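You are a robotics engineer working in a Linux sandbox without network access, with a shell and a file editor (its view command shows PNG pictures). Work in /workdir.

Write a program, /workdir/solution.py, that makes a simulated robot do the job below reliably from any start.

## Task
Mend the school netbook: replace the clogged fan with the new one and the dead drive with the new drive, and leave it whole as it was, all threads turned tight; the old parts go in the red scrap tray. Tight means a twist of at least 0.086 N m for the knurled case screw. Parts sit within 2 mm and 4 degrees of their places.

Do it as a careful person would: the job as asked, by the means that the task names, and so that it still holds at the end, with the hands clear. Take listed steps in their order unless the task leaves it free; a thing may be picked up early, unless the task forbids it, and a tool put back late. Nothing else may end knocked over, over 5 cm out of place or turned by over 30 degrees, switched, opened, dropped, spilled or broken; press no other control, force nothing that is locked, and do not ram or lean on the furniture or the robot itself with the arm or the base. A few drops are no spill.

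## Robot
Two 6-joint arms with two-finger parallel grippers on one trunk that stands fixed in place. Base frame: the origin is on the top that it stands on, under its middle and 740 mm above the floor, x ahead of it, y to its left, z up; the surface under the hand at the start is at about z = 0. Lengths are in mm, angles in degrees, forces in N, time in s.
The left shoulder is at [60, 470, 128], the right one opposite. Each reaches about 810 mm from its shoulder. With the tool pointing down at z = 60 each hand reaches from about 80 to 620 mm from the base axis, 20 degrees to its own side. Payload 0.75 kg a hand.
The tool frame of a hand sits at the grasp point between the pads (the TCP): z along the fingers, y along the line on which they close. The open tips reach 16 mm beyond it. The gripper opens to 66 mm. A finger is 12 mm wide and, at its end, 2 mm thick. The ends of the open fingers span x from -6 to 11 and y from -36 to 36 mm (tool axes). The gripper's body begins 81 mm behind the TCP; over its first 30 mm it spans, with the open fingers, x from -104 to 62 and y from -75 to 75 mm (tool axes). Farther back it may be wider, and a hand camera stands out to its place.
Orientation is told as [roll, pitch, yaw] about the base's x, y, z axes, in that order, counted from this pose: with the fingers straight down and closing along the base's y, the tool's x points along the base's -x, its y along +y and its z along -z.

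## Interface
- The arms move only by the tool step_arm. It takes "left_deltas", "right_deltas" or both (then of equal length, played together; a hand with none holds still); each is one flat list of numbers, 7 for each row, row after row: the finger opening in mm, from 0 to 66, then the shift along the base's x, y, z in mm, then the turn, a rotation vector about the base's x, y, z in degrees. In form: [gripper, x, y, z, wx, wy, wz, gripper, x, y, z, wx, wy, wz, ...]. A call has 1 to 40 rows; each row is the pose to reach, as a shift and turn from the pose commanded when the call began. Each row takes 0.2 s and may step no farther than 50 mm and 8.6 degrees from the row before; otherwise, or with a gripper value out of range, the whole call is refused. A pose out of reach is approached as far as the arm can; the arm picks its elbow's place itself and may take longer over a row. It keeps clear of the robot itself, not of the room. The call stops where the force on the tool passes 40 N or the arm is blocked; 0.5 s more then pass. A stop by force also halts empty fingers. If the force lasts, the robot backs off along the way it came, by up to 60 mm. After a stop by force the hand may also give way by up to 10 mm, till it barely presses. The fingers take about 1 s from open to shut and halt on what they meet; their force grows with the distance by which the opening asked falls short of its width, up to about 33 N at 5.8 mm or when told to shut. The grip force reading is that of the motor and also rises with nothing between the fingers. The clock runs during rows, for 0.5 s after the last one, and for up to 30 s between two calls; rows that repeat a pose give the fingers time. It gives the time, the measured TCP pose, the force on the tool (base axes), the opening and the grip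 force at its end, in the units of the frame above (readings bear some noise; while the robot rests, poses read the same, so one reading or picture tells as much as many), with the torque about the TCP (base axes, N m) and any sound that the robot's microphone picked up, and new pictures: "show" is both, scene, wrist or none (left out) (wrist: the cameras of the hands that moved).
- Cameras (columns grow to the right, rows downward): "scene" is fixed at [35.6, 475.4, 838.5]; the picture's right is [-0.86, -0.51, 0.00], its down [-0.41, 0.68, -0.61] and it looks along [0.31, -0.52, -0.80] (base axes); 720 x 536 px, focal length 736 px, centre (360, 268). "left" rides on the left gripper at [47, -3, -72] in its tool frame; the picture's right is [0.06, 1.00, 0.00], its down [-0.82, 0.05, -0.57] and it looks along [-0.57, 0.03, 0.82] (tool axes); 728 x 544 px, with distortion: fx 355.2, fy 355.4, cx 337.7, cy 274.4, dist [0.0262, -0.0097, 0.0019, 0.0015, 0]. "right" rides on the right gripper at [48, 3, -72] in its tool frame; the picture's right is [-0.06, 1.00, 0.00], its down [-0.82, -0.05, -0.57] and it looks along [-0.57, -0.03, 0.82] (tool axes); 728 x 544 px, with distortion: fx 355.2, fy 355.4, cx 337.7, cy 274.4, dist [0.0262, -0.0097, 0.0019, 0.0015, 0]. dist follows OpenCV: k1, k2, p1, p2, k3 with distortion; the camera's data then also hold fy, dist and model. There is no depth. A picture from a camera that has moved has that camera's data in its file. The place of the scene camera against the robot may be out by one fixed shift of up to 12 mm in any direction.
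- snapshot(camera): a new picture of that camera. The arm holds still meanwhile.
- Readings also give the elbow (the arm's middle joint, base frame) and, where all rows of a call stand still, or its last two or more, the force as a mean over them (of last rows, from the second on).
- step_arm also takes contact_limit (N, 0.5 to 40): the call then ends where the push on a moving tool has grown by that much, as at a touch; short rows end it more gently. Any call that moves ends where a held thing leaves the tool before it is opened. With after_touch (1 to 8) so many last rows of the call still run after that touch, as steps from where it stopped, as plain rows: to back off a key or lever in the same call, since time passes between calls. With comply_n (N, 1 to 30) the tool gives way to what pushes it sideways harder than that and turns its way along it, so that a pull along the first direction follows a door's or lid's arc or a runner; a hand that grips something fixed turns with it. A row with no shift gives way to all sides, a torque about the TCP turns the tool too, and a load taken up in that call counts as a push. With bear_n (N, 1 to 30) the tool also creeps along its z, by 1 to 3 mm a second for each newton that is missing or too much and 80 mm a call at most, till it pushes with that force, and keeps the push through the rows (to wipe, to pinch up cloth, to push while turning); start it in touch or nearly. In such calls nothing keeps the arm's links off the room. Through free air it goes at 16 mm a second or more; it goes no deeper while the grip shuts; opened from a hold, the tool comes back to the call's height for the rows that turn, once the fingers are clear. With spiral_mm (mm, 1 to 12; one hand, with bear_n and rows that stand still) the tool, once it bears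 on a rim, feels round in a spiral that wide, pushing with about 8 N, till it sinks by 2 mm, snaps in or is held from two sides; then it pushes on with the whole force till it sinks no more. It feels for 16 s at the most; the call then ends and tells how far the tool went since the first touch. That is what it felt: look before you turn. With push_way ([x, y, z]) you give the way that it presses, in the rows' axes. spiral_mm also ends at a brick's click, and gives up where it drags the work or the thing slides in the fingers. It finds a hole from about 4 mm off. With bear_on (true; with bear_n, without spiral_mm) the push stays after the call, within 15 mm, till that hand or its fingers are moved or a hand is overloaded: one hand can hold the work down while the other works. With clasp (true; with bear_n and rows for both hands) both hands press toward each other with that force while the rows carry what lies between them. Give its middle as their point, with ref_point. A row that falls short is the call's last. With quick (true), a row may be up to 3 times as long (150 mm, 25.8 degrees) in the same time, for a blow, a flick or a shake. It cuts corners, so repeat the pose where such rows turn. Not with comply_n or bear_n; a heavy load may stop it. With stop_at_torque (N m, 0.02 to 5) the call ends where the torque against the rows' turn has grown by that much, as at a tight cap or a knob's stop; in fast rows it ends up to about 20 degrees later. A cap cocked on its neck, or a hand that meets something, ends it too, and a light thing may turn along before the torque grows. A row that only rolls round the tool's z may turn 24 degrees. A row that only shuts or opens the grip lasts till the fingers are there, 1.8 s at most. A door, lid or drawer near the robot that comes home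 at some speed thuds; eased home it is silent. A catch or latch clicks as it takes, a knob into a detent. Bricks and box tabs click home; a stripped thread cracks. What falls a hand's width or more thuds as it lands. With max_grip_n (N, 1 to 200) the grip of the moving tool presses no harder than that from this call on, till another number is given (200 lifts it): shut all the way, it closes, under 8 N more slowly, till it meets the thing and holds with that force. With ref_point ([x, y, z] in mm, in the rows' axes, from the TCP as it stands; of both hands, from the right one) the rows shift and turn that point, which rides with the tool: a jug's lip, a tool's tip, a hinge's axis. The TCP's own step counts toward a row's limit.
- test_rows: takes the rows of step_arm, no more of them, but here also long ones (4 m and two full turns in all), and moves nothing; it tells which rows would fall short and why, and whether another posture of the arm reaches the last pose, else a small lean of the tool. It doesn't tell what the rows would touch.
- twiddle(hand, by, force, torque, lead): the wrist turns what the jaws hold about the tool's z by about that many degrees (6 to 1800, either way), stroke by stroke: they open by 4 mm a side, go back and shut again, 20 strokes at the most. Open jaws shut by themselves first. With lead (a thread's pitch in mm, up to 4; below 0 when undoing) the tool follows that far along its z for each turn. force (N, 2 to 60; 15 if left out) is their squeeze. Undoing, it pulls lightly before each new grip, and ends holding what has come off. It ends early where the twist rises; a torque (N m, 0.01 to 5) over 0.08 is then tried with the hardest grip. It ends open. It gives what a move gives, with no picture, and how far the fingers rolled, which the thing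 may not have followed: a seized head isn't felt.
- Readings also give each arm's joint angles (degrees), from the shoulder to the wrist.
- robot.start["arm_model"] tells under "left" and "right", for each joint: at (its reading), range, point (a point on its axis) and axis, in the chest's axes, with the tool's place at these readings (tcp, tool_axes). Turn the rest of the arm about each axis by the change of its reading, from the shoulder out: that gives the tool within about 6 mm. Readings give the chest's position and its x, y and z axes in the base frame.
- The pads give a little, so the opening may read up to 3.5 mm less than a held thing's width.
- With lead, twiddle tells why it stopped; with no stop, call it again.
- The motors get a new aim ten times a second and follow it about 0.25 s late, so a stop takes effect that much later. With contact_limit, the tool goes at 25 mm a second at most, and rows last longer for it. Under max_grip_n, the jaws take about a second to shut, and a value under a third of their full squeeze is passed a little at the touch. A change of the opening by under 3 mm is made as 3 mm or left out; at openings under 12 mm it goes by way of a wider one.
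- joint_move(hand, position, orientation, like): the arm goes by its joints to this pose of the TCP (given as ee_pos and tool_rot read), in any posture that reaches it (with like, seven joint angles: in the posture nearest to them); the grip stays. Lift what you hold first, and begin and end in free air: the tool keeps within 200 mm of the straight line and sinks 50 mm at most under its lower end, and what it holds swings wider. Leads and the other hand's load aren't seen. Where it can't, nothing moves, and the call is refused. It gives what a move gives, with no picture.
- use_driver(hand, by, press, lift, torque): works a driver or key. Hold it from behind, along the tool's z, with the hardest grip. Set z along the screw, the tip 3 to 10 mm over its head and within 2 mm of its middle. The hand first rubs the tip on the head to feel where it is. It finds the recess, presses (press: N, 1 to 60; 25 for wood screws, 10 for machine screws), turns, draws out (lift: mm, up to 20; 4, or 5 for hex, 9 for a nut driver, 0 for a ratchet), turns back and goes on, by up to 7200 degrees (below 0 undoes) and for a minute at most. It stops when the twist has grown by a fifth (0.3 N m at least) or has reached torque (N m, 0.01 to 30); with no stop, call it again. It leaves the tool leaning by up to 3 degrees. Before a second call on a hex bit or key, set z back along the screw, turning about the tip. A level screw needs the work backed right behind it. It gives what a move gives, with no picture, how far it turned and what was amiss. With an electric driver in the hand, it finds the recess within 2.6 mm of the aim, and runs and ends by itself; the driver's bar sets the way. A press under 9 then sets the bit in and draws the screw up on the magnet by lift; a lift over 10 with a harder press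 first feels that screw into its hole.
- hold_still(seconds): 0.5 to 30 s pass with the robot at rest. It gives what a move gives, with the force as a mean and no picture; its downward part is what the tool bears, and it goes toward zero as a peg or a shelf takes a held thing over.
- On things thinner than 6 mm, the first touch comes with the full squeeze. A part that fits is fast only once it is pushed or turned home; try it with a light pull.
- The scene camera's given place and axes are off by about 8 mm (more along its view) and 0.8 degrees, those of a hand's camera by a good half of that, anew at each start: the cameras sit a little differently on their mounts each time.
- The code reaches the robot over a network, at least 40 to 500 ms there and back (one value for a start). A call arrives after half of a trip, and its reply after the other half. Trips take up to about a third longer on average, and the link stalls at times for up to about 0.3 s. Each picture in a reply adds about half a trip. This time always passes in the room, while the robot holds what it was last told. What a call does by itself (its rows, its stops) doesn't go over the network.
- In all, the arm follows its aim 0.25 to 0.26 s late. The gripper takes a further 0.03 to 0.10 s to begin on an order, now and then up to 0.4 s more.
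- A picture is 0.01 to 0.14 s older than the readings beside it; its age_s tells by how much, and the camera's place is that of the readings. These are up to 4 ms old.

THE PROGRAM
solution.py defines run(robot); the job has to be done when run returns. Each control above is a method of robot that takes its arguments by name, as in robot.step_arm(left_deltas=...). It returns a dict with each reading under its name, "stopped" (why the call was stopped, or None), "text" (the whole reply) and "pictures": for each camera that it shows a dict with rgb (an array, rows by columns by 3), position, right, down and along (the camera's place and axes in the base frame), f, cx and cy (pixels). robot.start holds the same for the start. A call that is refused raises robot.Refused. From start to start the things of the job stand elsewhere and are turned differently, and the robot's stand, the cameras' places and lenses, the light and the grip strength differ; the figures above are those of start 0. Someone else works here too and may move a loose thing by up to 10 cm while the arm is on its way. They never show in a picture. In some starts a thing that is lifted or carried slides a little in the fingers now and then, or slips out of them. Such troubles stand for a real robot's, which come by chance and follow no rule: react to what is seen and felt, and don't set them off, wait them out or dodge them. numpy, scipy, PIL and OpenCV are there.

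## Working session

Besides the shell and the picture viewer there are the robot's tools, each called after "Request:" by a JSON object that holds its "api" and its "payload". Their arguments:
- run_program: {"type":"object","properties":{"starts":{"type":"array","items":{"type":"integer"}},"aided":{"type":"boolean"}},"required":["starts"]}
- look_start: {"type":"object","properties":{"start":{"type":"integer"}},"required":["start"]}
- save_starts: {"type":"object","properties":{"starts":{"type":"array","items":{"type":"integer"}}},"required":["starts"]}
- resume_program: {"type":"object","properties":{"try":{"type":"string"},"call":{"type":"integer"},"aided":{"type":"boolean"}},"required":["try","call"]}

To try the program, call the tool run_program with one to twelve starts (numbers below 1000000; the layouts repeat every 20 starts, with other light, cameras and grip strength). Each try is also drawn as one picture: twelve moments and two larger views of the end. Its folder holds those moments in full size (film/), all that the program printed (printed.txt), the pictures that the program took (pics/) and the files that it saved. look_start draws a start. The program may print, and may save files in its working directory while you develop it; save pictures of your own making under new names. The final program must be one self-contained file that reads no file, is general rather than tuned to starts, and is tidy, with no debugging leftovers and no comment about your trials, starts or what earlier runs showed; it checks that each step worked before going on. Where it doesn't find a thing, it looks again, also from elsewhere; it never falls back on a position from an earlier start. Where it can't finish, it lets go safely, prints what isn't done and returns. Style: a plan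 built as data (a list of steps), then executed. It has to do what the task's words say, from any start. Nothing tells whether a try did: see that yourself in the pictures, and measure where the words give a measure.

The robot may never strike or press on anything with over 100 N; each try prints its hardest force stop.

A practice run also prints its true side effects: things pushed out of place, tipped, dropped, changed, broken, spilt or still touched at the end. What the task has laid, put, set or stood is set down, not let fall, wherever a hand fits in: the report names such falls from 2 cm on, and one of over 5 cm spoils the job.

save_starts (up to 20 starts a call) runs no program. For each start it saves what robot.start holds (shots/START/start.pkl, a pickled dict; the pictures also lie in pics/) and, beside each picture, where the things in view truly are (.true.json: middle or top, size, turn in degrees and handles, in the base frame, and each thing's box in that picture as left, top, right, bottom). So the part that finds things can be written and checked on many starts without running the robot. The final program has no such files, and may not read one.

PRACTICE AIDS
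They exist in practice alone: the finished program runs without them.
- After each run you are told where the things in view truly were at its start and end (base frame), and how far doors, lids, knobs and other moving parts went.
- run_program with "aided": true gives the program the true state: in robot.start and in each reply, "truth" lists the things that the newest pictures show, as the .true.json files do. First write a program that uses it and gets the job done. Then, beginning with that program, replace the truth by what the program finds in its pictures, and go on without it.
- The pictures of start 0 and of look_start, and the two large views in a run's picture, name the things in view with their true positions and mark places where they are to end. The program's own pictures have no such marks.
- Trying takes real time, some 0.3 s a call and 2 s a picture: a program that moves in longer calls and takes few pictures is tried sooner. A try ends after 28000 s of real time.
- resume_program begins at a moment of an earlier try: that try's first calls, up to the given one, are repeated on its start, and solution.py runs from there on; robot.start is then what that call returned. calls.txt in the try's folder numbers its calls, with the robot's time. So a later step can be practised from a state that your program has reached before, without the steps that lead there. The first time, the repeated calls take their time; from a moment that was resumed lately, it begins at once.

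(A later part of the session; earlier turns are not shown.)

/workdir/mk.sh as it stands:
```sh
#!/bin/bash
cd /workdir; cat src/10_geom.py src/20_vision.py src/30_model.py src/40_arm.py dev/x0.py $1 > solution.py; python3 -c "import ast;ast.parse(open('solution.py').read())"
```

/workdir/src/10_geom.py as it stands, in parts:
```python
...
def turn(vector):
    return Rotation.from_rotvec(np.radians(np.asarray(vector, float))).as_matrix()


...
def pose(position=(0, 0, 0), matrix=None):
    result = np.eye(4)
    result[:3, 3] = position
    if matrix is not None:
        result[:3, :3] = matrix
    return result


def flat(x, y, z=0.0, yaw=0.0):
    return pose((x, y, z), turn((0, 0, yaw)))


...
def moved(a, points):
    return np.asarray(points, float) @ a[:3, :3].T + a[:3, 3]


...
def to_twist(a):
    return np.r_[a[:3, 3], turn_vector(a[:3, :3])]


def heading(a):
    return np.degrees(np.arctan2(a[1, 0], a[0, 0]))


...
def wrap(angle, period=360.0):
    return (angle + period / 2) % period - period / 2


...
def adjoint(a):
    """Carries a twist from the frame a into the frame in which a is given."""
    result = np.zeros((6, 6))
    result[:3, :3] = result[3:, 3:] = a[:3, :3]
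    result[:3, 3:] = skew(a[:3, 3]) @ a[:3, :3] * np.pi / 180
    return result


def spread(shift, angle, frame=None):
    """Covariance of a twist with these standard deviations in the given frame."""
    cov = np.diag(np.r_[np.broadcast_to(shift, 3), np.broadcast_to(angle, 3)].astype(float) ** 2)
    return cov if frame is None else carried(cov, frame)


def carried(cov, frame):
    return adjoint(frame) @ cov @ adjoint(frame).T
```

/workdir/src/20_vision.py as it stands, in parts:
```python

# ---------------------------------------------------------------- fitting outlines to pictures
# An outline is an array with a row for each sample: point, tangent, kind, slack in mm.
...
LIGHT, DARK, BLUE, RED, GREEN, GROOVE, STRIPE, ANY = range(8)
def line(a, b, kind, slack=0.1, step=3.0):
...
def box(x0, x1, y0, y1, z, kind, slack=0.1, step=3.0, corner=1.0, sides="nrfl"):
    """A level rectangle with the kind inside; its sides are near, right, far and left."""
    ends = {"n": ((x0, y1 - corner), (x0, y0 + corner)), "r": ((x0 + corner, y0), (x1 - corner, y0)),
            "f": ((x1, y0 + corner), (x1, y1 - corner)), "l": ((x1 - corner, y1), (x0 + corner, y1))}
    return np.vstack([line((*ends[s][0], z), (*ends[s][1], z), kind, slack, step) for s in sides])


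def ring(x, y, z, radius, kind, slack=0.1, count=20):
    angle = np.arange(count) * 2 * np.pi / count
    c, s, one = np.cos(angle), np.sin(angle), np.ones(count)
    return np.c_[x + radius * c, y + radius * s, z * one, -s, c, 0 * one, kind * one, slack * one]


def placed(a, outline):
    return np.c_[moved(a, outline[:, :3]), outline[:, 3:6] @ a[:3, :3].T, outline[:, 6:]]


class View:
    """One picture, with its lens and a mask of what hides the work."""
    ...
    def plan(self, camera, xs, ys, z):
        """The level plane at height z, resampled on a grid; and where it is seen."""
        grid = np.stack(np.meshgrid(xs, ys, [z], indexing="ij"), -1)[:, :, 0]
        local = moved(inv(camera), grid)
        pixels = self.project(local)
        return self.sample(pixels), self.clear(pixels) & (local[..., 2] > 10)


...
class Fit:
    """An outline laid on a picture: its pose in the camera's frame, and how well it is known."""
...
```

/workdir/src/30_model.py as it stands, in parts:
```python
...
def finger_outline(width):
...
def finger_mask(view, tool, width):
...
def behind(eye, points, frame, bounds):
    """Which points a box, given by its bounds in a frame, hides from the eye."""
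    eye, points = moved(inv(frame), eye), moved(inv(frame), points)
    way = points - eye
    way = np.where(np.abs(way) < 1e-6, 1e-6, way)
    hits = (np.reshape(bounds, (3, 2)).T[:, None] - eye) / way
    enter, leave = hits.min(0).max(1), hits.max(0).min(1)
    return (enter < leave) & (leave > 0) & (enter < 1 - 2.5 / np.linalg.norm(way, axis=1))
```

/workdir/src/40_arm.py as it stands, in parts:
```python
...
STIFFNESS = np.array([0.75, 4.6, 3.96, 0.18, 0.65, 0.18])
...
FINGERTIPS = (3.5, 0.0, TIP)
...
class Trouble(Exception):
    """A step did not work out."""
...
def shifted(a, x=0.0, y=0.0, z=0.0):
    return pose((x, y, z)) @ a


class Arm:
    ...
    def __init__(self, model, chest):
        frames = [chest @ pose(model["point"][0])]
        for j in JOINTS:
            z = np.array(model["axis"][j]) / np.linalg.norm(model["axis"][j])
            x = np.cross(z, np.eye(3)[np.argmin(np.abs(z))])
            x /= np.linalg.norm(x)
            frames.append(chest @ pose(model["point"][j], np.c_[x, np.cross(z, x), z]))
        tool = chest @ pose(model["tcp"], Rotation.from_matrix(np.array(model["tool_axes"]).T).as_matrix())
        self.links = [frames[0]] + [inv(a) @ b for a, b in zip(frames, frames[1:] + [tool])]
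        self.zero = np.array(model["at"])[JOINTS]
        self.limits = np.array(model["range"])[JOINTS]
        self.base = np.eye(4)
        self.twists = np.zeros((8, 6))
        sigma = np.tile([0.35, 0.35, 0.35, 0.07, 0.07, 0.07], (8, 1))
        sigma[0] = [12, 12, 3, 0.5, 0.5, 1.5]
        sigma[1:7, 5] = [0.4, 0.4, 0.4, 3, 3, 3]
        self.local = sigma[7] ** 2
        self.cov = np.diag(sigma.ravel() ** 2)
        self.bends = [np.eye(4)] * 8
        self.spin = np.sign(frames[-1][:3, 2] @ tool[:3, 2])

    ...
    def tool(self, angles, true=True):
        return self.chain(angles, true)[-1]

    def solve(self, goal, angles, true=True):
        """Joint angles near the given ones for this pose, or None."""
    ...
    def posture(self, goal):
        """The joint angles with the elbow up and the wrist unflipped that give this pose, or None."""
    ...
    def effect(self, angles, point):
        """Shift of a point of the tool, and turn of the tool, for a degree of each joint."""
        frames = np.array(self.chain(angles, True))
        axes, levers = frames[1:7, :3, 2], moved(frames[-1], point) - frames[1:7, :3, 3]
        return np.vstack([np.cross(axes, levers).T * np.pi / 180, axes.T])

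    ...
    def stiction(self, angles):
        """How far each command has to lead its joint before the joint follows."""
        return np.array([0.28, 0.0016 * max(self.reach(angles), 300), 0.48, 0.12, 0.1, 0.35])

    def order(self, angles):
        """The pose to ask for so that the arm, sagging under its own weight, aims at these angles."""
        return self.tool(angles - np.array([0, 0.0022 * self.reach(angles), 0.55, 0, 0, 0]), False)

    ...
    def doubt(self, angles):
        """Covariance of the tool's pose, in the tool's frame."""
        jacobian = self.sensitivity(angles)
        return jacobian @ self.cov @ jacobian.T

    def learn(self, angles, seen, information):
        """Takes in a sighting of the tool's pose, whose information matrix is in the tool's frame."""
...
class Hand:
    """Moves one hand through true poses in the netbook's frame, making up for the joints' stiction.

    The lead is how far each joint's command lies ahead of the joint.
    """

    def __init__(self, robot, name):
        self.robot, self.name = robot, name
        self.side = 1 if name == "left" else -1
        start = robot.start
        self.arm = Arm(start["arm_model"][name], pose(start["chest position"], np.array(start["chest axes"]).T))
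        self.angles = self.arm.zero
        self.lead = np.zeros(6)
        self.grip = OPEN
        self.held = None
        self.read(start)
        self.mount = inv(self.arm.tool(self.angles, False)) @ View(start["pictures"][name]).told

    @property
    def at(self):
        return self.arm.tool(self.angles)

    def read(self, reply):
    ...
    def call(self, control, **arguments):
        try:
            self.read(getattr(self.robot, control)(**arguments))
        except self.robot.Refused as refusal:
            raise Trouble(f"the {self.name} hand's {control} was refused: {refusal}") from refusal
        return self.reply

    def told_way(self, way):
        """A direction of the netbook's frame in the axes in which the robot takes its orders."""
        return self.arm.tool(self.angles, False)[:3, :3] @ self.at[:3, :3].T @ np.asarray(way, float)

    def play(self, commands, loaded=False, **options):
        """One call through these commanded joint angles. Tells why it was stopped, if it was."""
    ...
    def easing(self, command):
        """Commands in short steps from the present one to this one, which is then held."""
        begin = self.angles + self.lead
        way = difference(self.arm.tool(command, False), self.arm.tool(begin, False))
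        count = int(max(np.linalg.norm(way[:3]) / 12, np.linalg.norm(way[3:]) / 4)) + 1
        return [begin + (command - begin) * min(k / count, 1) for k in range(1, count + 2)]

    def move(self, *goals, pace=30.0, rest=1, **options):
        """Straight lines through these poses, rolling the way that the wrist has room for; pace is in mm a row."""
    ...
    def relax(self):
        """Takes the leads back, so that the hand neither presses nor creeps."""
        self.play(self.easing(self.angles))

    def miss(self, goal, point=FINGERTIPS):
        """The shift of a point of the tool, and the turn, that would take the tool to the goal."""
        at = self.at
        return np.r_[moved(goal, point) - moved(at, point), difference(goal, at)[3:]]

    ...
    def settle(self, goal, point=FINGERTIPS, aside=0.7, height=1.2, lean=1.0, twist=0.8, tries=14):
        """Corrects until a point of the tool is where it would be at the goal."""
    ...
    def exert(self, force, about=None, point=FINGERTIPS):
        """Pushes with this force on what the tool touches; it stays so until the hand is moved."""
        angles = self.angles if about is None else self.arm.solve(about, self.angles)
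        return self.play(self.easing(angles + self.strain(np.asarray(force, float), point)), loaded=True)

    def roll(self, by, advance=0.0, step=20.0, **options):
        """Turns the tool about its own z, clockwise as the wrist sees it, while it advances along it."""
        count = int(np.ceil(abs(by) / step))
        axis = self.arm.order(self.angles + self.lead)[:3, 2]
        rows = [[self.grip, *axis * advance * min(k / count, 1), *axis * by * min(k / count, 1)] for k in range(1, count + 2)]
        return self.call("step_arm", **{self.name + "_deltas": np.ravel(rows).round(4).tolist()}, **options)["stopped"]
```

View /workdir/v/a.png

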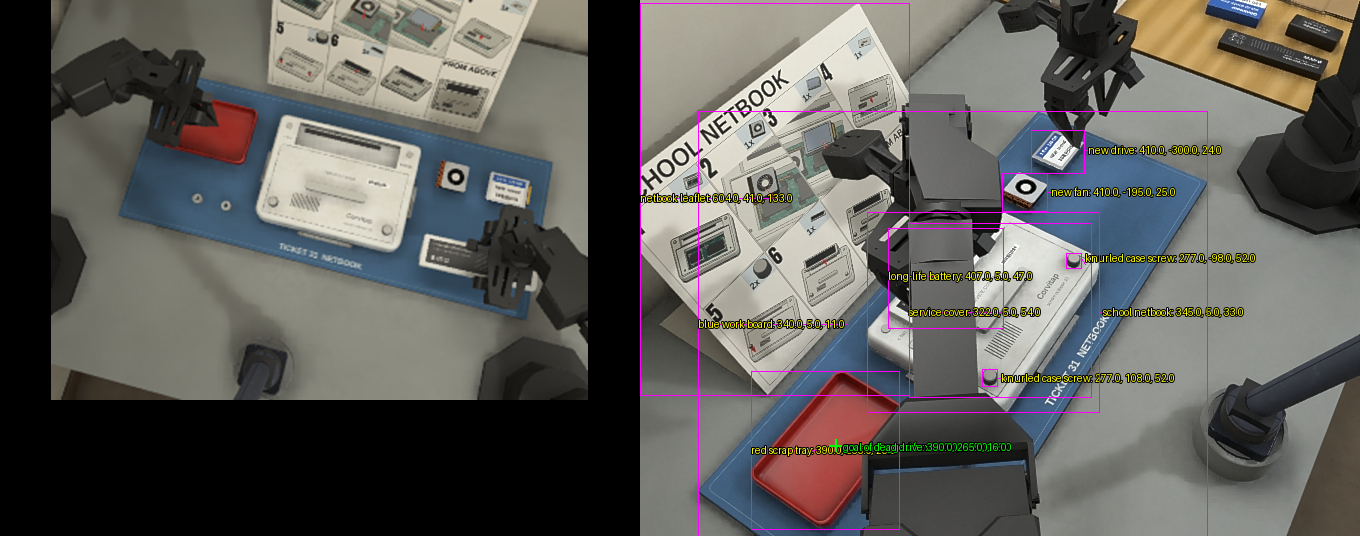

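```bash
cd /workdir
python3 - <<'E'
import re
s=open('src/30_model.py').read()
s=s.replace("(enter < 1 - 2.5 / np.linalg.norm(way, axis=1))","(enter < 1 - 0.3 / np.linalg.norm(way, axis=1))")
open('src/30_model.py','w').write(s)
s=open('src/20_vision.py').read()
s+='''

def candidates(view, camera, outline, centre, radius, yaws, count=4, cell=1.5):
    """The level poses around a centre at which the outline meets the most edges, best first."""
    outline = outline[~np.isin(outline[:, 6], (GROOVE, STRIPE))]
    outline = outline[np.linspace(0, len(outline) - 1, min(len(outline), 140)).astype(int)]
    border = int(np.linalg.norm(outline[:, :2], axis=1).max() / cell) + 2
    half = int(radius / cell)
    steps = np.arange(-half - border, half + border + 1) * cell
    rgb, seen = view.plan(camera, centre[0] + steps, centre[1] + steps, centre[2] + np.median(outline[:, 2]))
    seen = cv2.erode(seen.astype(np.uint8), np.ones((5, 5), np.uint8))
    red, green, blue = cv2.GaussianBlur(rgb, (0, 0), 1.2).transpose(2, 0, 1)
    grey = (red + green + blue) / 3
    slopes = {}
    for kind, channel in ((LIGHT, grey), (DARK, -grey), (ANY, grey), (BLUE, blue - red), (RED, red - green)):
        slope = np.array(np.gradient(channel)) / (grey + 25)
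        slopes[kind] = slope * seen / (np.hypot(*slope) + 0.03)
    size, found = 2 * half + 1, []
    for yaw in yaws:
        score = np.zeros((size, size), np.float32)
        for x, y, _, tx, ty, _, kind, _ in placed(flat(0, 0, 0, yaw), outline):
            i, j = border + round(x / cell), border + round(y / cell)
            along_x, along_y = slopes[int(kind)][:, i:i + size, j:j + size]
            response = tx * along_y - ty * along_x
            score += np.abs(response) if kind == ANY else response
        for _ in range(2):
            i, j = np.unravel_index(np.argmax(score), score.shape)
            found.append((score[i, j], centre[0] + (i - half) * cell, centre[1] + (j - half) * cell, yaw))
            score[max(i - 8, 0):i + 9, max(j - 8, 0):j + 9] = -np.inf
    best = []
    for _, x, y, yaw in sorted(found, reverse=True):
        if len(best) < count and all(np.hypot(x - a, y - b) > 10 or abs(wrap(yaw - c)) > 20 for a, b, c in best):
            best.append((x, y, yaw))
    return [flat(x, y, centre[2], yaw) for x, y, yaw in best]
'''
open('src/20_vision.py','w').write(s)
E
cat > src/50_things.py <<'E'


# ---------------------------------------------------------------- the things of the job
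# The bench frame has its origin on the table under the netbook's cleats, x away from the robot.
# A part's own frame lies in the middle of its underside. Bodies are boxes: x0, x1, y0, y1, z0, z1.

BOARD_TOP = 12.0
BOARD = np.vstack([box(-154.5, 144.2, -379.2, 379.2, BOARD_TOP, BLUE, 0.6, 12),
                   box(-147, 137, -372, 372, BOARD_TOP, STRIPE, 0.1, 10, 10),
                   line((-109, 42, 21.7), (-109, -42, 21.7), LIGHT, 0.3, 5),
                   *[ring(-90, y, 22.1, radius, kind, 0.1, 16)
                     for y in (190.1, 245.1) for radius, kind in ((8.73, LIGHT), (3.72, DARK))]])
NETBOOK = np.vstack([box(-98.6, 98.6, -131.8, 131.8, 47.6, LIGHT, 1.0, 10, 15),
                     box(46.2, 90, -94.9, 94.9, 49.6, DARK, 0.2, 4, 2),
                     box(79.1, 88, -60, 80, 32, DARK, 0.2, 5, sides="n"),
                     box(-87.9, 41, -117.9, 117.9, 47.9, GROOVE, 0.25, 4, 3),
                     box(-74.85, 24.95, -87.85, 87.85, 47, DARK, 0.1, 3.5, 2),
                     *[ring(-68, y, 47, 1.8, DARK, 0.1, 10) for y in (-103, 103)]])
NETBOOK_BODIES = [(-97, 97, -130, 130, 12, 31), (-97, -76, -130, 130, 12, 46), (26, 45, -130, 130, 12, 46),
                  (91, 97, -130, 130, 12, 47), (-97, 97, 96, 130, 12, 46), (-97, 97, -130, -96, 12, 46)]
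COVER = np.vstack([*[line((-39, 24 + 4 * k, 3), (-20, 24 + 4 * k, 3), GROOVE, 0.15, 6) for k in range(13)],
                   box(-6.5, 6.5, -53, 53, 14, ANY, 0.8, 6, 5)])
COVER_SEAM = box(-64.55, 64.75, -118.05, 118.05, 3, GROOVE, 0.2, 4, 3)
COVER_EDGE = box(-64, 64, -117.5, 117.5, 3, ANY, 0.25, 4, 3)
BATTERY = box(-19.6, 19.65, -84.67, 84.67, 30.5, DARK, 0.15, 3)
BATTERY_EDGE = box(-26.3, 26.3, -93.8, 93.8, 29.5, LIGHT, 0.7, 8, 6)
SCREW = ring(0, 0, 18.1, 7.44, LIGHT, 0.15)
FAN = np.vstack([ring(0, -5, 9.8, 15.4, DARK, 0.15, 28), ring(0, -5, 9.8, 7.4, LIGHT, 0.3, 14),
                 box(-25.3, 25.3, -26.2, 18.2, 9.8, LIGHT, 0.15, 3, 4, "nrf")])
FAN_FINS = np.vstack([line((22, 18.4, 9.8), (-22, 18.4, 9.8), LIGHT, 0.2), line((-22, 18.4, 9.8), (22, 18.4, 9.8), RED, 0.5)])
DRIVE = np.vstack([box(-26.9, 26.9, -35.7, 35.7, 7.9, LIGHT, 0.25, 3.5, 3), box(-17.2, 17.2, -41.7, -37.3, 7, RED, 0.3)])
DEAD_LABEL = np.vstack([box(10.1, 23, -30, 30, 7.9, DARK, 0.1, 3.5), box(-23, 10.1, -30, 30, 7.9, LIGHT, 0.1, 3.5, 1, "nrl")])
NEW_LABEL = box(10.3, 23, -30, 30, 8, BLUE, 0.1, 3)
TRAY = box(-55, 55, -80, 80, 20, RED, 1.5, 6, 10)
GRIPPER_BODIES = [(-25, 25, -45, 45, -81, 5), (-104, 62, -75, 75, -250, -81)]


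class Thing:
    """Something on the bench: how it looks, what it hides, and where it is thought to be.

    Its place is given in the frame of its holder, which is a hand, another thing or, if None, the bench.
    """

    def __init__(self, name, outline, bodies, place, holder=None, seated=None, loose=None):
        self.name, self.bodies, self.place, self.holder = name, bodies, place, holder
        self.looks = [outline if extra is None else np.vstack([outline, extra]) for extra in (loose, seated)]

    @property
    def at(self):
        return self.place if self.holder is None else self.holder.at @ self.place

    @property
    def outline(self):
        return self.looks[isinstance(self.holder, Thing)]

    def put(self, at, holder):
        self.place = at if holder is None else inv(holder.at) @ at
        self.holder = holder

    def rides(self, other):
        return self is other or (isinstance(self.holder, Thing) and self.holder.rides(other))


class Part(Thing):
    """A thing that the hands move. It has a seat in the netbook, and is gripped across its x at some height."""

    def __init__(self, name, outline, bodies, seat, width, grip_height, depth, **more):
        super().__init__(name, outline, bodies, **{"place": seat, **more})
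        self.seat, self.width, self.grip_height, self.depth = seat, width, grip_height, depth


def things():
    netbook = Thing("netbook", NETBOOK, NETBOOK_BODIES, np.eye(4))
    fan = dict(bodies=[(-25, 25, -26, 25, 0, 6)], seat=flat(-25, 50, 36), width=50, grip_height=3.0, depth=6)
    drive = dict(bodies=[(-26, 26, -35, 35, 0, 6.5)], seat=flat(-25, -35, 36), width=54, grip_height=2.5, depth=6)
    cover = Part("cover", COVER, [(-65.5, 65.5, -119, 119, -0.5, 2.6), (-8, 8, -55, 55, 0, 13)], flat(-23.5, 0, 47),
                 16, 5.5, 3, holder=netbook, seated=COVER_SEAM, loose=COVER_EDGE)
    return {thing.name: thing for thing in [
        Thing("board", BOARD, [], np.eye(4)),
        netbook,
        cover,
        Thing("tray", TRAY, [(-53, 53, -78, 78, 0, 18)], flat(45, 260, BOARD_TOP)),
        Part("battery", BATTERY, [(-28, 29, -96, 96, 17, 28.5), (-15, 26, -93, 93, 0, 18)], flat(62.5, 0, 32),
             54, 21.0, 18, holder=netbook, loose=BATTERY_EDGE),
        *[Part(f"{side} screw", SCREW, [(-8, 8, -8, 8, 9, 17.5)], flat(-68, y, 42), 17, 11.5, 5,
               place=flat(-44.5, y, -5), holder=cover) for side, y in (("left", 103), ("right", -103))],
        Part("clogged fan", FAN, holder=netbook, **fan),
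        Part("dead drive", np.vstack([DRIVE, DEAD_LABEL]), holder=netbook, **drive),
        Part("new fan", np.vstack([FAN, FAN_FINS]), place=flat(65, -200, 20), **fan),
        Part("new drive", np.vstack([DRIVE, NEW_LABEL]), place=flat(65, -301.7, 20), **drive)]}
E
cat > src/60_bench.py <<'E'


# ---------------------------------------------------------------- looking

class Bench:
    """The two hands, the things, and the pictures that tie them together."""

    def __init__(self, robot):
        self.robot = robot
        self.hands = {name: Hand(robot, name) for name in ("left", "right")}
        self.things = things()
        self.netbook = self.things["netbook"]

    def other(self, hand):
        return self.hands["left" if hand.name == "right" else "right"]

    def showing(self, group, view, frame):
        """The samples of these things, in the given frame, that nothing hides from the view's camera."""
        outline = np.vstack([placed(thing.at, thing.outline) for thing in group])
        bodies = [(thing.at, body) for thing in self.things.values() for body in thing.bodies]
        bodies += [(hand.at, body) for hand in self.hands.values() if hand is not view.hand for body in GRIPPER_BODIES]
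        hidden = np.any([behind(view.camera[:3, 3], outline[:, :3], *body) for body in bodies], axis=0)
        return placed(inv(frame), outline[~hidden])

    def with_riders(self, thing):
        return [other for other in self.things.values() if other.rides(thing)]

    def fit_landmarks(self, view, cov):
        """Lays the board and the netbook on a view whose camera has this covariance in the bench frame."""
        netbook = self.showing(self.with_riders(self.netbook), view, np.eye(4))
        netbook[:, 7] += 0.15
        outline = np.vstack([self.showing([self.things["board"]], view, np.eye(4)), netbook])
        return Fit(view, outline, inv(view.camera), cov)

    def view(self, hand, picture=None):
        """A picture by this hand, from which the hand learns where it truly is."""
        view = View(picture or self.robot.snapshot(camera=hand.name)["pictures"][hand.name])
        view.hidden = finger_mask(view, inv(hand.mount), hand.width)
        view.hand, view.camera = hand, hand.at @ hand.mount
        fit = self.fit_landmarks(view, carried(2 * hand.arm.doubt(hand.angles) + spread(0.3, 0.1), hand.at))
        view.fixed = fit.share > 0.55 and len(fit.agreeing) > 20
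        if view.fixed:
            seen = inv(fit.at) @ inv(hand.mount)
            hand.arm.learn(hand.angles, seen, adjoint(seen).T @ fit.information @ adjoint(seen))
            view.camera = hand.at @ hand.mount
        return view

    def fit(self, view, thing, cov):
        """Lays a thing, with what rides on it, on a view; cov is that of its pose in its own frame."""
        return Fit(view, self.showing(self.with_riders(thing), view, thing.at), inv(view.camera) @ thing.at, cov)

    def sight(self, view, thing, cov, share=0.6):
        """Corrects a thing's place from a view. Tells whether it was seen."""
        fit = self.fit(view, thing, cov)
        seen = fit.share > share and len(fit.agreeing) >= min(24, 0.5 * len(thing.outline))
        if seen:
            thing.put(view.camera @ fit.at, thing.holder)
        return seen

    def look(self, hand):
        """A view by this hand, with the netbook's place in its cleats brought up to date."""
        view = self.view(hand)
        fit = self.fit(view, self.netbook, NUDGED)
        if fit.share > 0.6 and len(fit.agreeing) > 60:
            self.netbook.place = view.camera @ fit.at
        return view


NUDGED = spread((0.8, 0.8, 0.4), (0.1, 0.1, 0.3))
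RESTING = spread((2.5, 2.5, 0.6), (0.4, 0.4, 2.5))
GRIPPED = spread((0.8, 2.5, 2.0), (4.0, 0.8, 0.8))
E
cat > dev/s0.py <<'E'
import os; os.environ['PARTS']='10,20,30,40,50,60'
from lib import *
import time
class R: pass
for st in range(20):
    r=R(); r.start=pickle.load(open(f'shots/{st}/start.pkl','rb'))
    tr=json.load(open(glob.glob(f'shots/{st}/pics/*scene.true.json')[0]))
    tr=tr if isinstance(tr,list) else tr['things']
    N=[t for t in tr if t['name']=='blue work board'][0]['centre']; N=np.array([N[0]+5,N[1]])
    v=View(r.start['pictures']['scene']); t=time.time()
    c=candidates(v,v.told,BOARD[BOARD[:,6]==BLUE],(330,0,0),200,np.arange(-30,31,3),2,3.0)
    print(st,N,[(np.r_[a[:2,3]-N,heading(a)].round()) for a in c],round(time.time()-t,1))
E
python3 dev/s0.py
```

```text
0 [345.   5.] [array([-12.,  -2.,  -3.]), array([ -12., -203.,    0.])] 0.1
1 [295.   5.] [array([11., -5.,  0.]), array([11., 37.,  0.])] 0.1
2 [345. -45.] [array([ 0., -3.,  0.]), array([ 0., 24.,  0.])] 0.1
3 [345. -45.] [array([21., -3.,  0.]), array([21., 72.,  0.])] 0.1
4 [345. -45.] [array([3., 0., 0.]), array([ 3., 45.,  0.])] 0.1
5 [345. -45.] [array([9., 3., 0.]), array([  9., -36.,   0.])] 0.1
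6 [345. -45.] [array([ 6., -6.,  0.]), array([ 6., 42.,  0.])] 0.1
7 [345. -45.] [array([ 9., -6.,  0.]), array([ 9., 36.,  0.])] 0.1
8 [345.   5.] [array([ -9., -11.,   0.]), array([-9., 16.,  0.])] 0.1
9 [345. -45.] [array([0., 0., 0.]), array([  0., 102.,   0.])] 0.1
10 [345. -45.] [array([ 0., -3.,  0.]), array([ 0., 45.,  0.])] 0.1
11 [345. -45.] [array([ 12., -27.,   0.]), array([ 12., -63.,   0.])] 0.1
12 [345. -45.] [array([-3.,  0.,  0.]), array([-3., 39.,  0.])] 0.1
13 [345. -45.] [array([  3., -12.,   0.]), array([  3., -57.,   0.])] 0.1
14 [345. -45.] [array([ 9., -6.,  0.]), array([  9., -45.,   0.])] 0.1
15 [345. -45.] [array([3., 0., 0.]), array([ 3., 36.,  0.])] 0.1
16 [345. -45.] [array([0., 3., 0.]), array([  0., -39.,   0.])] 0.1
17 [345. -45.] [array([  9., -18.,   0.]), array([ 9., 24.,  0.])] 0.1
18 [345. -45.] [array([ 9., 12.,  0.]), array([  9., -15.,   0.])] 0.1
19 [345. -45.] [array([15., -6.,  0.]), array([ 15., -42.,   0.])] 0.1
```

```bash
cd /workdir && python3 - <<'E'
s=open('src/60_bench.py').read()
s=s.replace('''    def other(self, hand):''','''        self.scene_camera = None

    def other(self, hand):''').replace('''self.netbook = self.things["netbook"]

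        self.scene''','''self.netbook = self.things["netbook"]
        self.scene''')
s=s.replace('''    def view(self, hand, picture=None):''','''    def find_board(self, picture):
        """Finds the board in a scene picture and tells the arms roughly where it is."""
        view = View(picture)
        view.hand, fits = None, []
        for guess in candidates(view, view.told, BOARD[BOARD[:, 6] == BLUE], (330, 0, 0), 220, range(-45, 46, 3), 3, 3.0):
            view.camera = inv(guess) @ view.told
            fits.append(self.fit_landmarks(view, spread((8, 8, 10), (0.8, 0.8, 1.5))))
        fit = max(fits, key=lambda each: len(each.agreeing))
        if fit.share < 0.35:
            return False
        self.scene_camera = inv(fit.at)
        bench = view.told @ fit.at
        for hand in self.hands.values():
            hand.arm.base = inv(flat(*bench[:2, 3], 0, heading(bench)))
        return True

    def view(self, hand, picture=None):''')
open('src/60_bench.py','w').write(s)
s=open('src/40_arm.py').read()
s=s.replace('''        self.held = None
        self.read(start)
        self.mount = inv(self.arm.tool(self.angles, False)) @ View(start["pictures"][name]).told
''','''        self.read(start)
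        view = View(start["pictures"][name])
        self.mount = inv(self.arm.tool(self.angles, False)) @ view.told
        fingers = Fit(view, finger_outline(self.width), inv(self.mount), spread(4, 0.5, self.mount))
        if fingers.share > 0.5:
            self.mount = inv(fingers.at)
''')
s=s.replace("sigma[0] = [12, 12, 3, 0.5, 0.5, 1.5]","sigma[0] = [16, 16, 3, 0.5, 0.5, 1.5]")
s=s.replace("in the netbook's frame","in the bench frame").replace("of the netbook's frame","of the bench frame")
s=s.replace('''    def roll(self''','''    def push(self, goal):
        """The force that the leads give on the straight way to the goal, beyond what the joints' friction takes."""
        way = self.miss(goal)[:3]
        step = np.linalg.solve(self.arm.effect(self.angles, FINGERTIPS), np.r_[way / np.linalg.norm(way), 0, 0, 0])
        return STIFFNESS * (self.lead - np.sign(step) * self.arm.stiction(self.angles)) @ np.radians(step) * 1000

    def drag(self, goal, way, most, step=3.0, point=FINGERTIPS):
        """Works up (way 1) or down (-1) to a goal, asking a little more each time, until it pushes with the most."""
        beyond, first = shifted(goal, z=100 * way), True
        for _ in range(60):
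            left = way * self.miss(goal, point)[2]
            if left < 0.5:
                return True
            if not first and self.push(beyond) > most:
                break
            aim = self.arm.solve(shifted(goal, z=-way * max(left - step, 0)), self.angles)
            if aim is None:
                break
            lead = self.lead
            if first:
                along = np.linalg.solve(self.arm.effect(self.angles, point), [0, 0, way, 0, 0, 0])
                lead = np.clip(along / 0.02, -1, 1) * self.arm.stiction(self.angles)
            first = False
            if self.play(self.easing(aim + lead), loaded=True):
                break
        return False

    def roll(self''')
open('src/40_arm.py','w').write(s)
E
cat > dev/s1.py <<'E'
import os; os.environ['PARTS']='10,20,30,40,50,60'
from lib import *
import time
class R: pass
for st in range(20):
    r=R(); r.start=pickle.load(open(f'shots/{st}/start.pkl','rb')); t=time.time()
    tr=json.load(open(glob.glob(f'shots/{st}/pics/*scene.true.json')[0]))
    tr=tr if isinstance(tr,list) else tr['things']
    N=[t for t in tr if t['name']=='blue work board'][0]['centre']; N=np.array([N[0]+5,N[1]])
    b=Bench(r); ok=b.find_board(r.start['pictures']['scene']); out=[]
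    B=inv(b.hands['left'].arm.base)
    for n,h in b.hands.items():
        v=b.view(h,r.start['pictures'][n]); f=b.fit_landmarks(v,spread(.5,.1))
        out+=[v.fixed,round(f.share,2),f.shown,(h.at[:3,3]+[*N,0]-r.start[n+'_ee_pos']).round()]
    print(st,ok,np.r_[B[:2,3]-N,heading(B)].round(1),*out,round(time.time()-t,1))
h=b.hands['right']
for d in range(400,640,20):
    q=h.arm.posture(pose(moved(h.arm.base@h.arm.links[0],(0,0,0))*[1,1,0]+[d*.7,d*.714,70],turn((0,0,-90))@DOWN)); print(d,q)
print(h.arm.limits.T)
E
python3 dev/s1.py
```

```text
0 True [-15.7   9.3  -1.2] True 0.99 285 [ 4. -0. -2.] True 0.98 233 [-1. -1. -1.] 1.1
1 True [ 9.2 -6.6 -0.9] True 0.98 281 [-2. -6. -1.] True 0.99 287 [ 1.  8. -2.] 1.1
2 True [ 0.6 -3.7  0.7] True 0.99 270 [ 4.  8. -1.] True 0.99 394 [-2. -5.  3.] 1.1
3 True [18.1 -5.4 -1. ] True 0.96 217 [5. 8. 1.] True 0.98 211 [ 2.  7. -1.] 1.1
4 True [2.3 0.1 1. ] True 1.0 281 [-1. -1.  1.] True 0.97 260 [ 1.  1. -1.] 1.2
5 True [10.8  8.8 -0. ] True 1.0 412 [-9. -8.  2.] True 0.99 315 [ 3. -7. -1.] 1.1
6 True [ 6.9 -7.1  0.3] True 0.99 273 [-2. -3.  0.] True 0.98 435 [-4. -3.  2.] 1.1
7 True [ 6.  -4.5 -0.1] True 0.99 295 [2. 7. 3.] True 0.97 402 [-4.  8.  0.] 1.0
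8 True [-10.1 -11.5  -0.4] True 0.95 551 [ 1. -7. -1.] True 0.93 227 [ 5. -3. -1.] 0.9
9 True [-4.1 -1.2 -0.7] True 1.0 294 [-1. -1.  1.] True 0.99 161 [  6. -10.   0.] 0.9
10 True [-3.8 -2.5 -0.9] True 0.99 297 [-3. -2.  2.] True 0.98 292 [ 1.  2. -0.] 1.0
11 True [  7.6 -26.7  -0.6] True 0.99 265 [ 2.  3. -0.] True 0.99 326 [-0.  5. -2.] 1.0
12 True [-3.3  0.5  0. ] True 0.99 252 [-0.  3. -0.] True 0.97 352 [-3.  3.  2.] 1.0
13 True [  0.5 -10.7  -0.3] True 1.0 323 [ 0.  3. -0.] True 0.98 422 [ 1. -4. -0.] 1.0
14 True [ 5.  -2.8  0.3] True 0.99 318 [-1.  3.  1.] True 0.99 356 [ 0. -7.  3.] 1.0
15 True [-2.4  2.2 -1.3] True 0.99 253 [2. 3. 0.] True 0.95 150 [ 3. -5. -0.] 0.9
16 True [1.7 3.7 0.1] True 1.0 301 [-2. -0.  2.] True 0.99 341 [ 1. -3. -0.] 1.1
17 True [  6.2 -19.1   0.4] True 0.99 271 [-2. -2.  2.] True 0.98 448 [ 1. -1. -0.] 1.1
18 True [-3.8  0.9 -0.5] True 0.99 298 [-1. -2.  0.] True 0.99 285 [-3.  4. -1.] 1.0
19 True [ 10.3 -11.4  -0.6] True 0.97 265 [ 5.  8. -1.] True 0.98 279 [ 3.  1. -1.] 1.1
400 [ 45.66  14.38 101.9    3.02  64.09 140.23]
420 [ 45.61  17.76  96.76   3.02  65.85 140.17]
440 [ 45.56  21.22  91.33   3.02  67.82 140.13]
460 [ 45.51  24.79  85.55   3.02  70.03 140.09]
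480 [ 45.47  28.53  79.33   3.02  72.51 140.05]
500 [ 45.44  32.5   72.54   3.02  75.33 140.01]
520 [ 45.4   36.81  64.97   3.02  78.58 139.98]
540 [ 45.37  41.68  56.22   3.02  82.47 139.96]
560 [ 45.34  47.52  45.41   3.02  87.43 139.93]
580 [ 45.31  56.06  29.12   3.02  95.19 139.92]
600 None
620 None
[[-175. -104.    2. -175. -105. -175.]
 [ 175.   70.  178.  175.  126.  175.]]
```

```bash
cd /workdir && cat > src/70_handling.py <<'E'


# ---------------------------------------------------------------- handling

CLEAR = 72.0
REST = {"left": (-40, 290, 150), "right": (-40, -290, 150)}


def note(*words):
    pass


def tool_pose(tips, yaw, lean=0.0, point=FINGERTIPS):
    """The pose with the fingertips here, turned by yaw, and leaning about the line on which they close."""
    return pose(tips, turn((0, 0, yaw)) @ DOWN @ turn((0, lean, 0))) @ pose(-np.array(point))


def comfortable(hand, goal):
    angles = hand.arm.posture(goal)
    return (angles is not None and angles[2] > 42 and abs(angles[5]) < 166
            and hand.arm.posture(shifted(goal, z=60)) is not None)


def grip_for(hand, part, *places, yaws=(90, -90)):
    """The tool's pose in the part's frame, with the least lean that suits all of these places."""
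    for yaw in yaws:
        for lean in (0, 3, 6, 9, 12, 15, 18, 22, 26):
            grip = tool_pose((0, 0, part.grip_height), yaw * hand.side, np.sign(yaw) * lean)
            if all(comfortable(hand, place @ grip) for place in places):
                return grip
    raise Trouble(f"the {part.name} is out of the {hand.name} hand's reach")


def travel(hand, goal, load=None, pace=30.0):
    """Up, across and down, with the fingertips and their load clear of all that lies on the bench."""
    low = (0, 0, TIP - 10) if load is None else load.place[:3, 3]

    def raised(at):
        return shifted(at, z=max(0, CLEAR + (load is None) * 25 - moved(at, low)[2]))
    if hand.move(raised(hand.at), raised(goal), goal, pace=pace, rest=2):
        raise Trouble(f"the {hand.name} hand met something on its way")


def retire(bench, hand):
    travel(hand, tool_pose(REST[hand.name], 0))


def take(bench, hand, part, destination):
    """Grips a part in a way that also suits its destination."""
    grip = grip_for(hand, part, part.at, destination)
    top = np.max(part.bodies, axis=0)[5] + 3 - part.grip_height
    hand.fingers(min(OPEN, part.width + part.room))
    travel(hand, shifted(part.at @ grip, z=top + 30))
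    for height in (top + 3, 0):
        if not bench.sight(bench.look(hand), part, RESTING):
            raise Trouble(f"the {part.name} isn't seen")
        if not height:
            hand.settle(shifted(part.at @ grip, z=top + 3))
        hand.move(shifted(part.at @ grip, z=height), pace=5)
    hand.settle(part.at @ grip)
    bench.sight(bench.look(hand), part, RESTING)
    hand.settle(part.at @ grip)
    hand.relax()
    note("before grip", hand, part, hand.miss(part.at @ grip))
    hand.fingers(0)
    note("gripped", hand, part, hand.miss(part.at @ grip))
    if abs(hand.width - part.width + 0.5) > 3:
        raise Trouble(f"the {part.name} isn't between the fingers")
    part.put(part.at, hand)


def pull_out(bench, hand, part, most):
    goal = shifted(hand.at, z=part.depth + 3)
    free = hand.drag(goal, 1, most)
    note("pulled", hand, part, free, hand.miss(goal))
    if not free:
        hand.relax()
        raise Trouble(f"the {part.name} doesn't come out")


def inspect(bench, hand, part):
    """Sees how the part lies in the fingers."""
    before = part.place
    seen = bench.sight(bench.look(hand), part, GRIPPED)
    note("in hand", hand, part, seen, to_twist(inv(before) @ part.place))


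def carry(bench, hand, part, place, height):
    inspect(bench, hand, part)
    travel(hand, shifted(place, z=height) @ inv(part.place), part, pace=15)
    inspect(bench, hand, part)


def release(bench, hand, part, holder):
    hand.relax()
    part.put(part.at, holder)
    hand.fingers(min(OPEN, part.width + part.room))
    hand.move(shifted(hand.at, z=30), pace=6)
    seen = bench.sight(bench.look(hand), part, spread(2, 2))
    note("released", hand, part, seen)


def set_down(bench, hand, part, place):
    carry(bench, hand, part, place, 10)
    goal = place @ inv(part.place)
    hand.settle(shifted(goal, z=5), part.place[:3, 3], aside=2, height=2, twist=2)
    hand.drag(shifted(goal, z=-2), -1, 3, point=part.place[:3, 3])
    note("down", hand, part, hand.miss(goal))
    release(bench, hand, part, None)


def hold_down(bench, hand):
    spot = bench.netbook.at @ tool_pose((22, 85 * hand.side, 50), 90 * hand.side, 24)
    hand.fingers(0)
    travel(hand, shifted(spot, y=20 * hand.side, z=45))
    bench.look(hand)
    hand.move(shifted(spot, z=8), pace=8)
    hand.settle(shifted(spot, z=5), aside=1.5, height=2, lean=2, twist=3)
    hand.drag(shifted(spot, z=-2), -1, 3)
    hand.exert((0, 0, -18))
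    note("holding", hand, None, hand.miss(spot))


def let_up(bench, hand):
    hand.relax()
    hand.move(shifted(hand.at, z=15), shifted(hand.at, y=60 * hand.side, z=50), pace=12)
    retire(bench, hand)


def stroke(hand, by, advance, opening=30.0, **options):
    """Shuts the fingers, rolls the tool about its z while advancing along it, opens them and rolls back."""
    count = int(np.ceil(abs(by) / 22))
    axis = hand.arm.order(hand.angles + hand.lead)[:3, 2]
    shares = np.arange(count + 1) / count
    rows = [[0, *axis * advance * share, *axis * by * share] for share in [*shares, 1]]
    rows += [[opening, *axis * advance, *axis * by * share] for share in [*shares[::-1], 0]]
    hand.grip = opening
    return hand.call("step_arm", **{hand.name + "_deltas": np.ravel(rows).round(4).tolist()}, **options)["stopped"]


def over_screw(hand, screw, roll):
    """The upright pose on a screw's head with the last joint at this angle."""
    goal = tool_pose(moved(screw.at, (0, 0, screw.grip_height)), 0, 0, (0, 0, TIP))
    return goal @ pose(matrix=turn((0, 0, roll - hand.arm.spin * hand.arm.posture(goal)[5])))


ON_SCREW = spread((0.7, 0.7, 3), (0.5, 0.5, 0.5))


def reach_screw(bench, hand, screw, roll):
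    hand.fingers(30)
    travel(hand, shifted(over_screw(hand, screw, roll), z=40))
    for height in (14, 0):
        bench.sight(bench.look(hand), screw, ON_SCREW)
        goal = shifted(over_screw(hand, screw, roll), z=height)
        hand.move(goal, pace=6)
        hand.settle(goal, (0, 0, TIP), lean=0.7, twist=5)
    hand.relax()


def unscrew(bench, hand, screw):
    reach_screw(bench, hand, screw, 160)
    for count in range(8):
        stroke(hand, -320, -0.62)
        seen = bench.sight(bench.look(hand), screw, ON_SCREW)
        goal = over_screw(hand, screw, 160)
        miss = hand.miss(goal, (0, 0, TIP))
        note("stroke", hand, screw, seen, miss)
        if np.hypot(*miss[:2]) > 0.9 or abs(miss[2]) > 1.5 or np.hypot(*miss[3:5]) > 1:
            hand.settle(goal, (0, 0, TIP), lean=0.8, twist=5)
            hand.relax()
    hand.move(shifted(hand.at, z=25), pace=6)
E
python3 - <<'E'
s=open('src/50_things.py').read()
s=s.replace("seat, width, grip_height, depth, **more):","seat, width, room, grip_height, depth, **more):").replace("self.seat, self.width, self.grip_height, self.depth = seat, width, grip_height, depth","self.seat, self.width, self.room, self.grip_height, self.depth = seat, width, room, grip_height, depth")
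s=s.replace("width=50, grip","width=50, room=8, grip").replace("width=54, grip","width=54, room=8, grip").replace("16, 5.5, 3,","16, 20, 5.5, 3,").replace("54, 21.0, 18,","54, 12, 21.0, 18,").replace("17, 11.5, 5,","17, 13, 11.5, 5,")
open('src/50_things.py','w').write(s)
E
cat > dev/h.py <<'E'


import pickle, time, os, copy
np.set_printoptions(precision=1,suppress=True,linewidth=190,floatmode='fixed')
class Rec:
    def __init__(s,r): s.r=r; s.start=r.start; s.Refused=r.Refused; s.log=[('start',{},r.start)]; s.n0=0; s.last=r.start; s.truth={}; s.grab(r.start)
    def grab(s,rep):
        if 't' in rep and 'left_ee_pos' in rep: s.last=rep
        for t in rep.get('truth',[]):
            if 'centre' in t: s.truth[t['name']+(str(int(t['centre'][1]>s.truth.get('service cover',t)['centre'][1])) if 'screw' in t['name'] else '')]=t
    def __getattr__(s,n):
        def f(**kw):
            rep=getattr(s.r,n)(**kw); s.log.append((n,kw,{a:b for a,b in rep.items() if a!='pictures'})); s.grab(rep)
            if rep.get('heard') or rep.get('stopped'): print(f'   !! [{s.n}]',rep.get('heard'),(rep.get('stopped') or '')[:110])
            return rep
        return f
    @property
    def n(s): return s.n0+len(s.log)-1
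REC=None; SHOTS=[]; BENCH=None
TN={'cover':'service cover','battery':'long-life battery','left screw':'knurled case screw1','right screw':'knurled case screw0','netbook':'school netbook','tray':'red scrap tray'}
def truth(p):
    t=REC.truth.get(TN.get(p.name,p.name)); b=REC.truth.get('blue work board')
    return '' if not t or not b else f"T{(np.array(t['centre'])-[b['centre'][0]+5,b['centre'][1],0]).astype(int).tolist()}y{t['yaw']+90:.0f}t{t['tilt']}"
def note(tag,hand=None,part=None,*rest):
    r=REC.last; w=[f'[{REC.n}]',tag]
    if hand: w+=[hand.name[0].upper(),'w',hand.width]
    if part: w+=[part.name,to_twist(part.at),truth(part)]
    print(*w,*rest)
_view=Bench.view
def view(s,hand,picture=None):
    picture=picture or s.robot.snapshot(camera=hand.name)['pictures'][hand.name]
    v=_view(s,hand,picture)
    if not v.fixed: print(f'   no fix #{len(SHOTS)}')
    SHOTS.append(dict(pic=dict(picture),cam=v.camera,h=hand.name,tag=str(REC.n),tool=hand.at,mount=hand.mount,width=hand.width,things={k:t.at for k,t in s.things.items()}))
    return v
Bench.view=view
_drag=Hand.drag; _play=Hand.play
def drag(s,goal,way,most,*a,**k):
    tr=[]
    def play(c,**o):
        r=_play(s,c,**o); m=s.miss(goal); tr.append(f'{m[2]:.1f}/{s.push(shifted(goal,z=100*way)):.0f}' +(f'({m[0]:.1f},{m[1]:.1f})' if os.environ.get('V') or VERB else '')); return r
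    s.play=play
    try: return _drag(s,goal,way,most,*a,**k)
    finally: del s.play; print('     drag',*tr)
Hand.drag=drag; VERB=False
def checkpoint(b,name):
    d=dict(n=REC.n,truth=REC.truth,scene=b.scene_camera,
      hands={k:{a:(v.__dict__ if a=='arm' else v) for a,v in h.__dict__.items() if a not in('robot','reply')} for k,h in b.hands.items()},
      things={k:(t.place,None if t.holder is None else t.holder.name) for k,t in b.things.items()},extra={k:v for k,v in b.__dict__.items() if k not in('robot','hands','things','netbook','scene_camera')})
    pickle.dump(d,open(f'cp_{name}.pkl','wb')); print(f'== {name} call {REC.n} t={REC.last["t"]}')
def restore(path):
    d=pickle.load(open(path,'rb')); b=Bench.__new__(Bench); b.robot=REC; REC.n0=d['n']; REC.truth={**d['truth'],**REC.truth}; b.scene_camera=d['scene']; b.hands={}
    for k,v in d['hands'].items():
        h=Hand.__new__(Hand); h.__dict__.update(v); h.arm=Arm.__new__(Arm); h.arm.__dict__.update(v['arm']); h.robot=REC; h.reply=REC.start; b.hands[k]=h
    b.things=things(); b.netbook=b.things['netbook']; b.__dict__.update(d['extra'])
    for k,(p,hn) in d['things'].items(): b.things[k].place=p; b.things[k].holder=None if hn is None else {**b.things,**b.hands}[hn]
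    return b
def begin(robot,path=None):
    global REC,BENCH
    REC=Rec(robot)
    if path: BENCH=restore('/workdir/runs/'+path)
    else:
        BENCH=b=Bench(REC); b.find_board(robot.start['pictures']['scene'])
        for n,h in b.hands.items(): b.view(h,robot.start['pictures'][n])
    return BENCH
def end():
    pickle.dump(SHOTS,open('shots.pkl','wb')); pickle.dump([(n,k,{a:b for a,b in r.items() if a!='pictures'}) for n,k,r in REC.log],open('log.pkl','wb'))
E
cat > mk.sh <<'E'
#!/bin/bash
cd /workdir; cat src/*.py dev/h.py $1 > solution.py; python3 -c "import ast;ast.parse(open('solution.py').read())"
E
cat > dev/y1.py <<'E'
def run(robot):
    b=begin(robot); L,R=b.hands['left'],b.hands['right']; T=b.things
    try:
        for h in (L,R):
            travel(h,tool_pose((-60,130*h.side,140),40*h.side,10)); b.look(h); retire(b,h); b.look(h)
        bat=T['battery']; park=flat(-228,-170-moved(R.arm.base,(0,0,0))[1]*-1,0,20)
        hold_down(b,L)
        take(b,R,bat,park); pull_out(b,R,bat,35); inspect(b,R,bat); let_up(b,L)
        set_down(b,R,bat,park); checkpoint(b,'battery')
        unscrew(b,R,T['right screw']); retire(b,R); unscrew(b,L,T['left screw']); retire(b,L); checkpoint(b,'screws')
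        cov=T['cover']; park=flat(-68,-265,12)
        take(b,R,cov,park); pull_out(b,R,cov,6); set_down(b,R,cov,park); checkpoint(b,'cover')
        for p,y in(((-100,-265,110),0),((-68,-330,110),90),((-68,-200,90),-90),((-50,-265,140),-45)): travel(R,tool_pose(p,y)); b.look(R)
        retire(b,R)
        for n,y in(('clogged fan',42),('dead drive',-30)):
            p=T[n]; place=T['tray'].at@flat(0,y,4)
            take(b,L,p,place); pull_out(b,L,p,8); set_down(b,L,p,place); checkpoint(b,n[:4])
        for p,y,l in(((-60,60,110),0,0),((-25,60,80),90,5),((-25,-20,80),90,15),((-25,40,100),-60,-5)): travel(L,tool_pose(p,y,l)); b.look(L)
        retire(b,L); checkpoint(b,'empty')
    finally: end()
E
./mk.sh dev/y1.py
```

```text
(no output)
```

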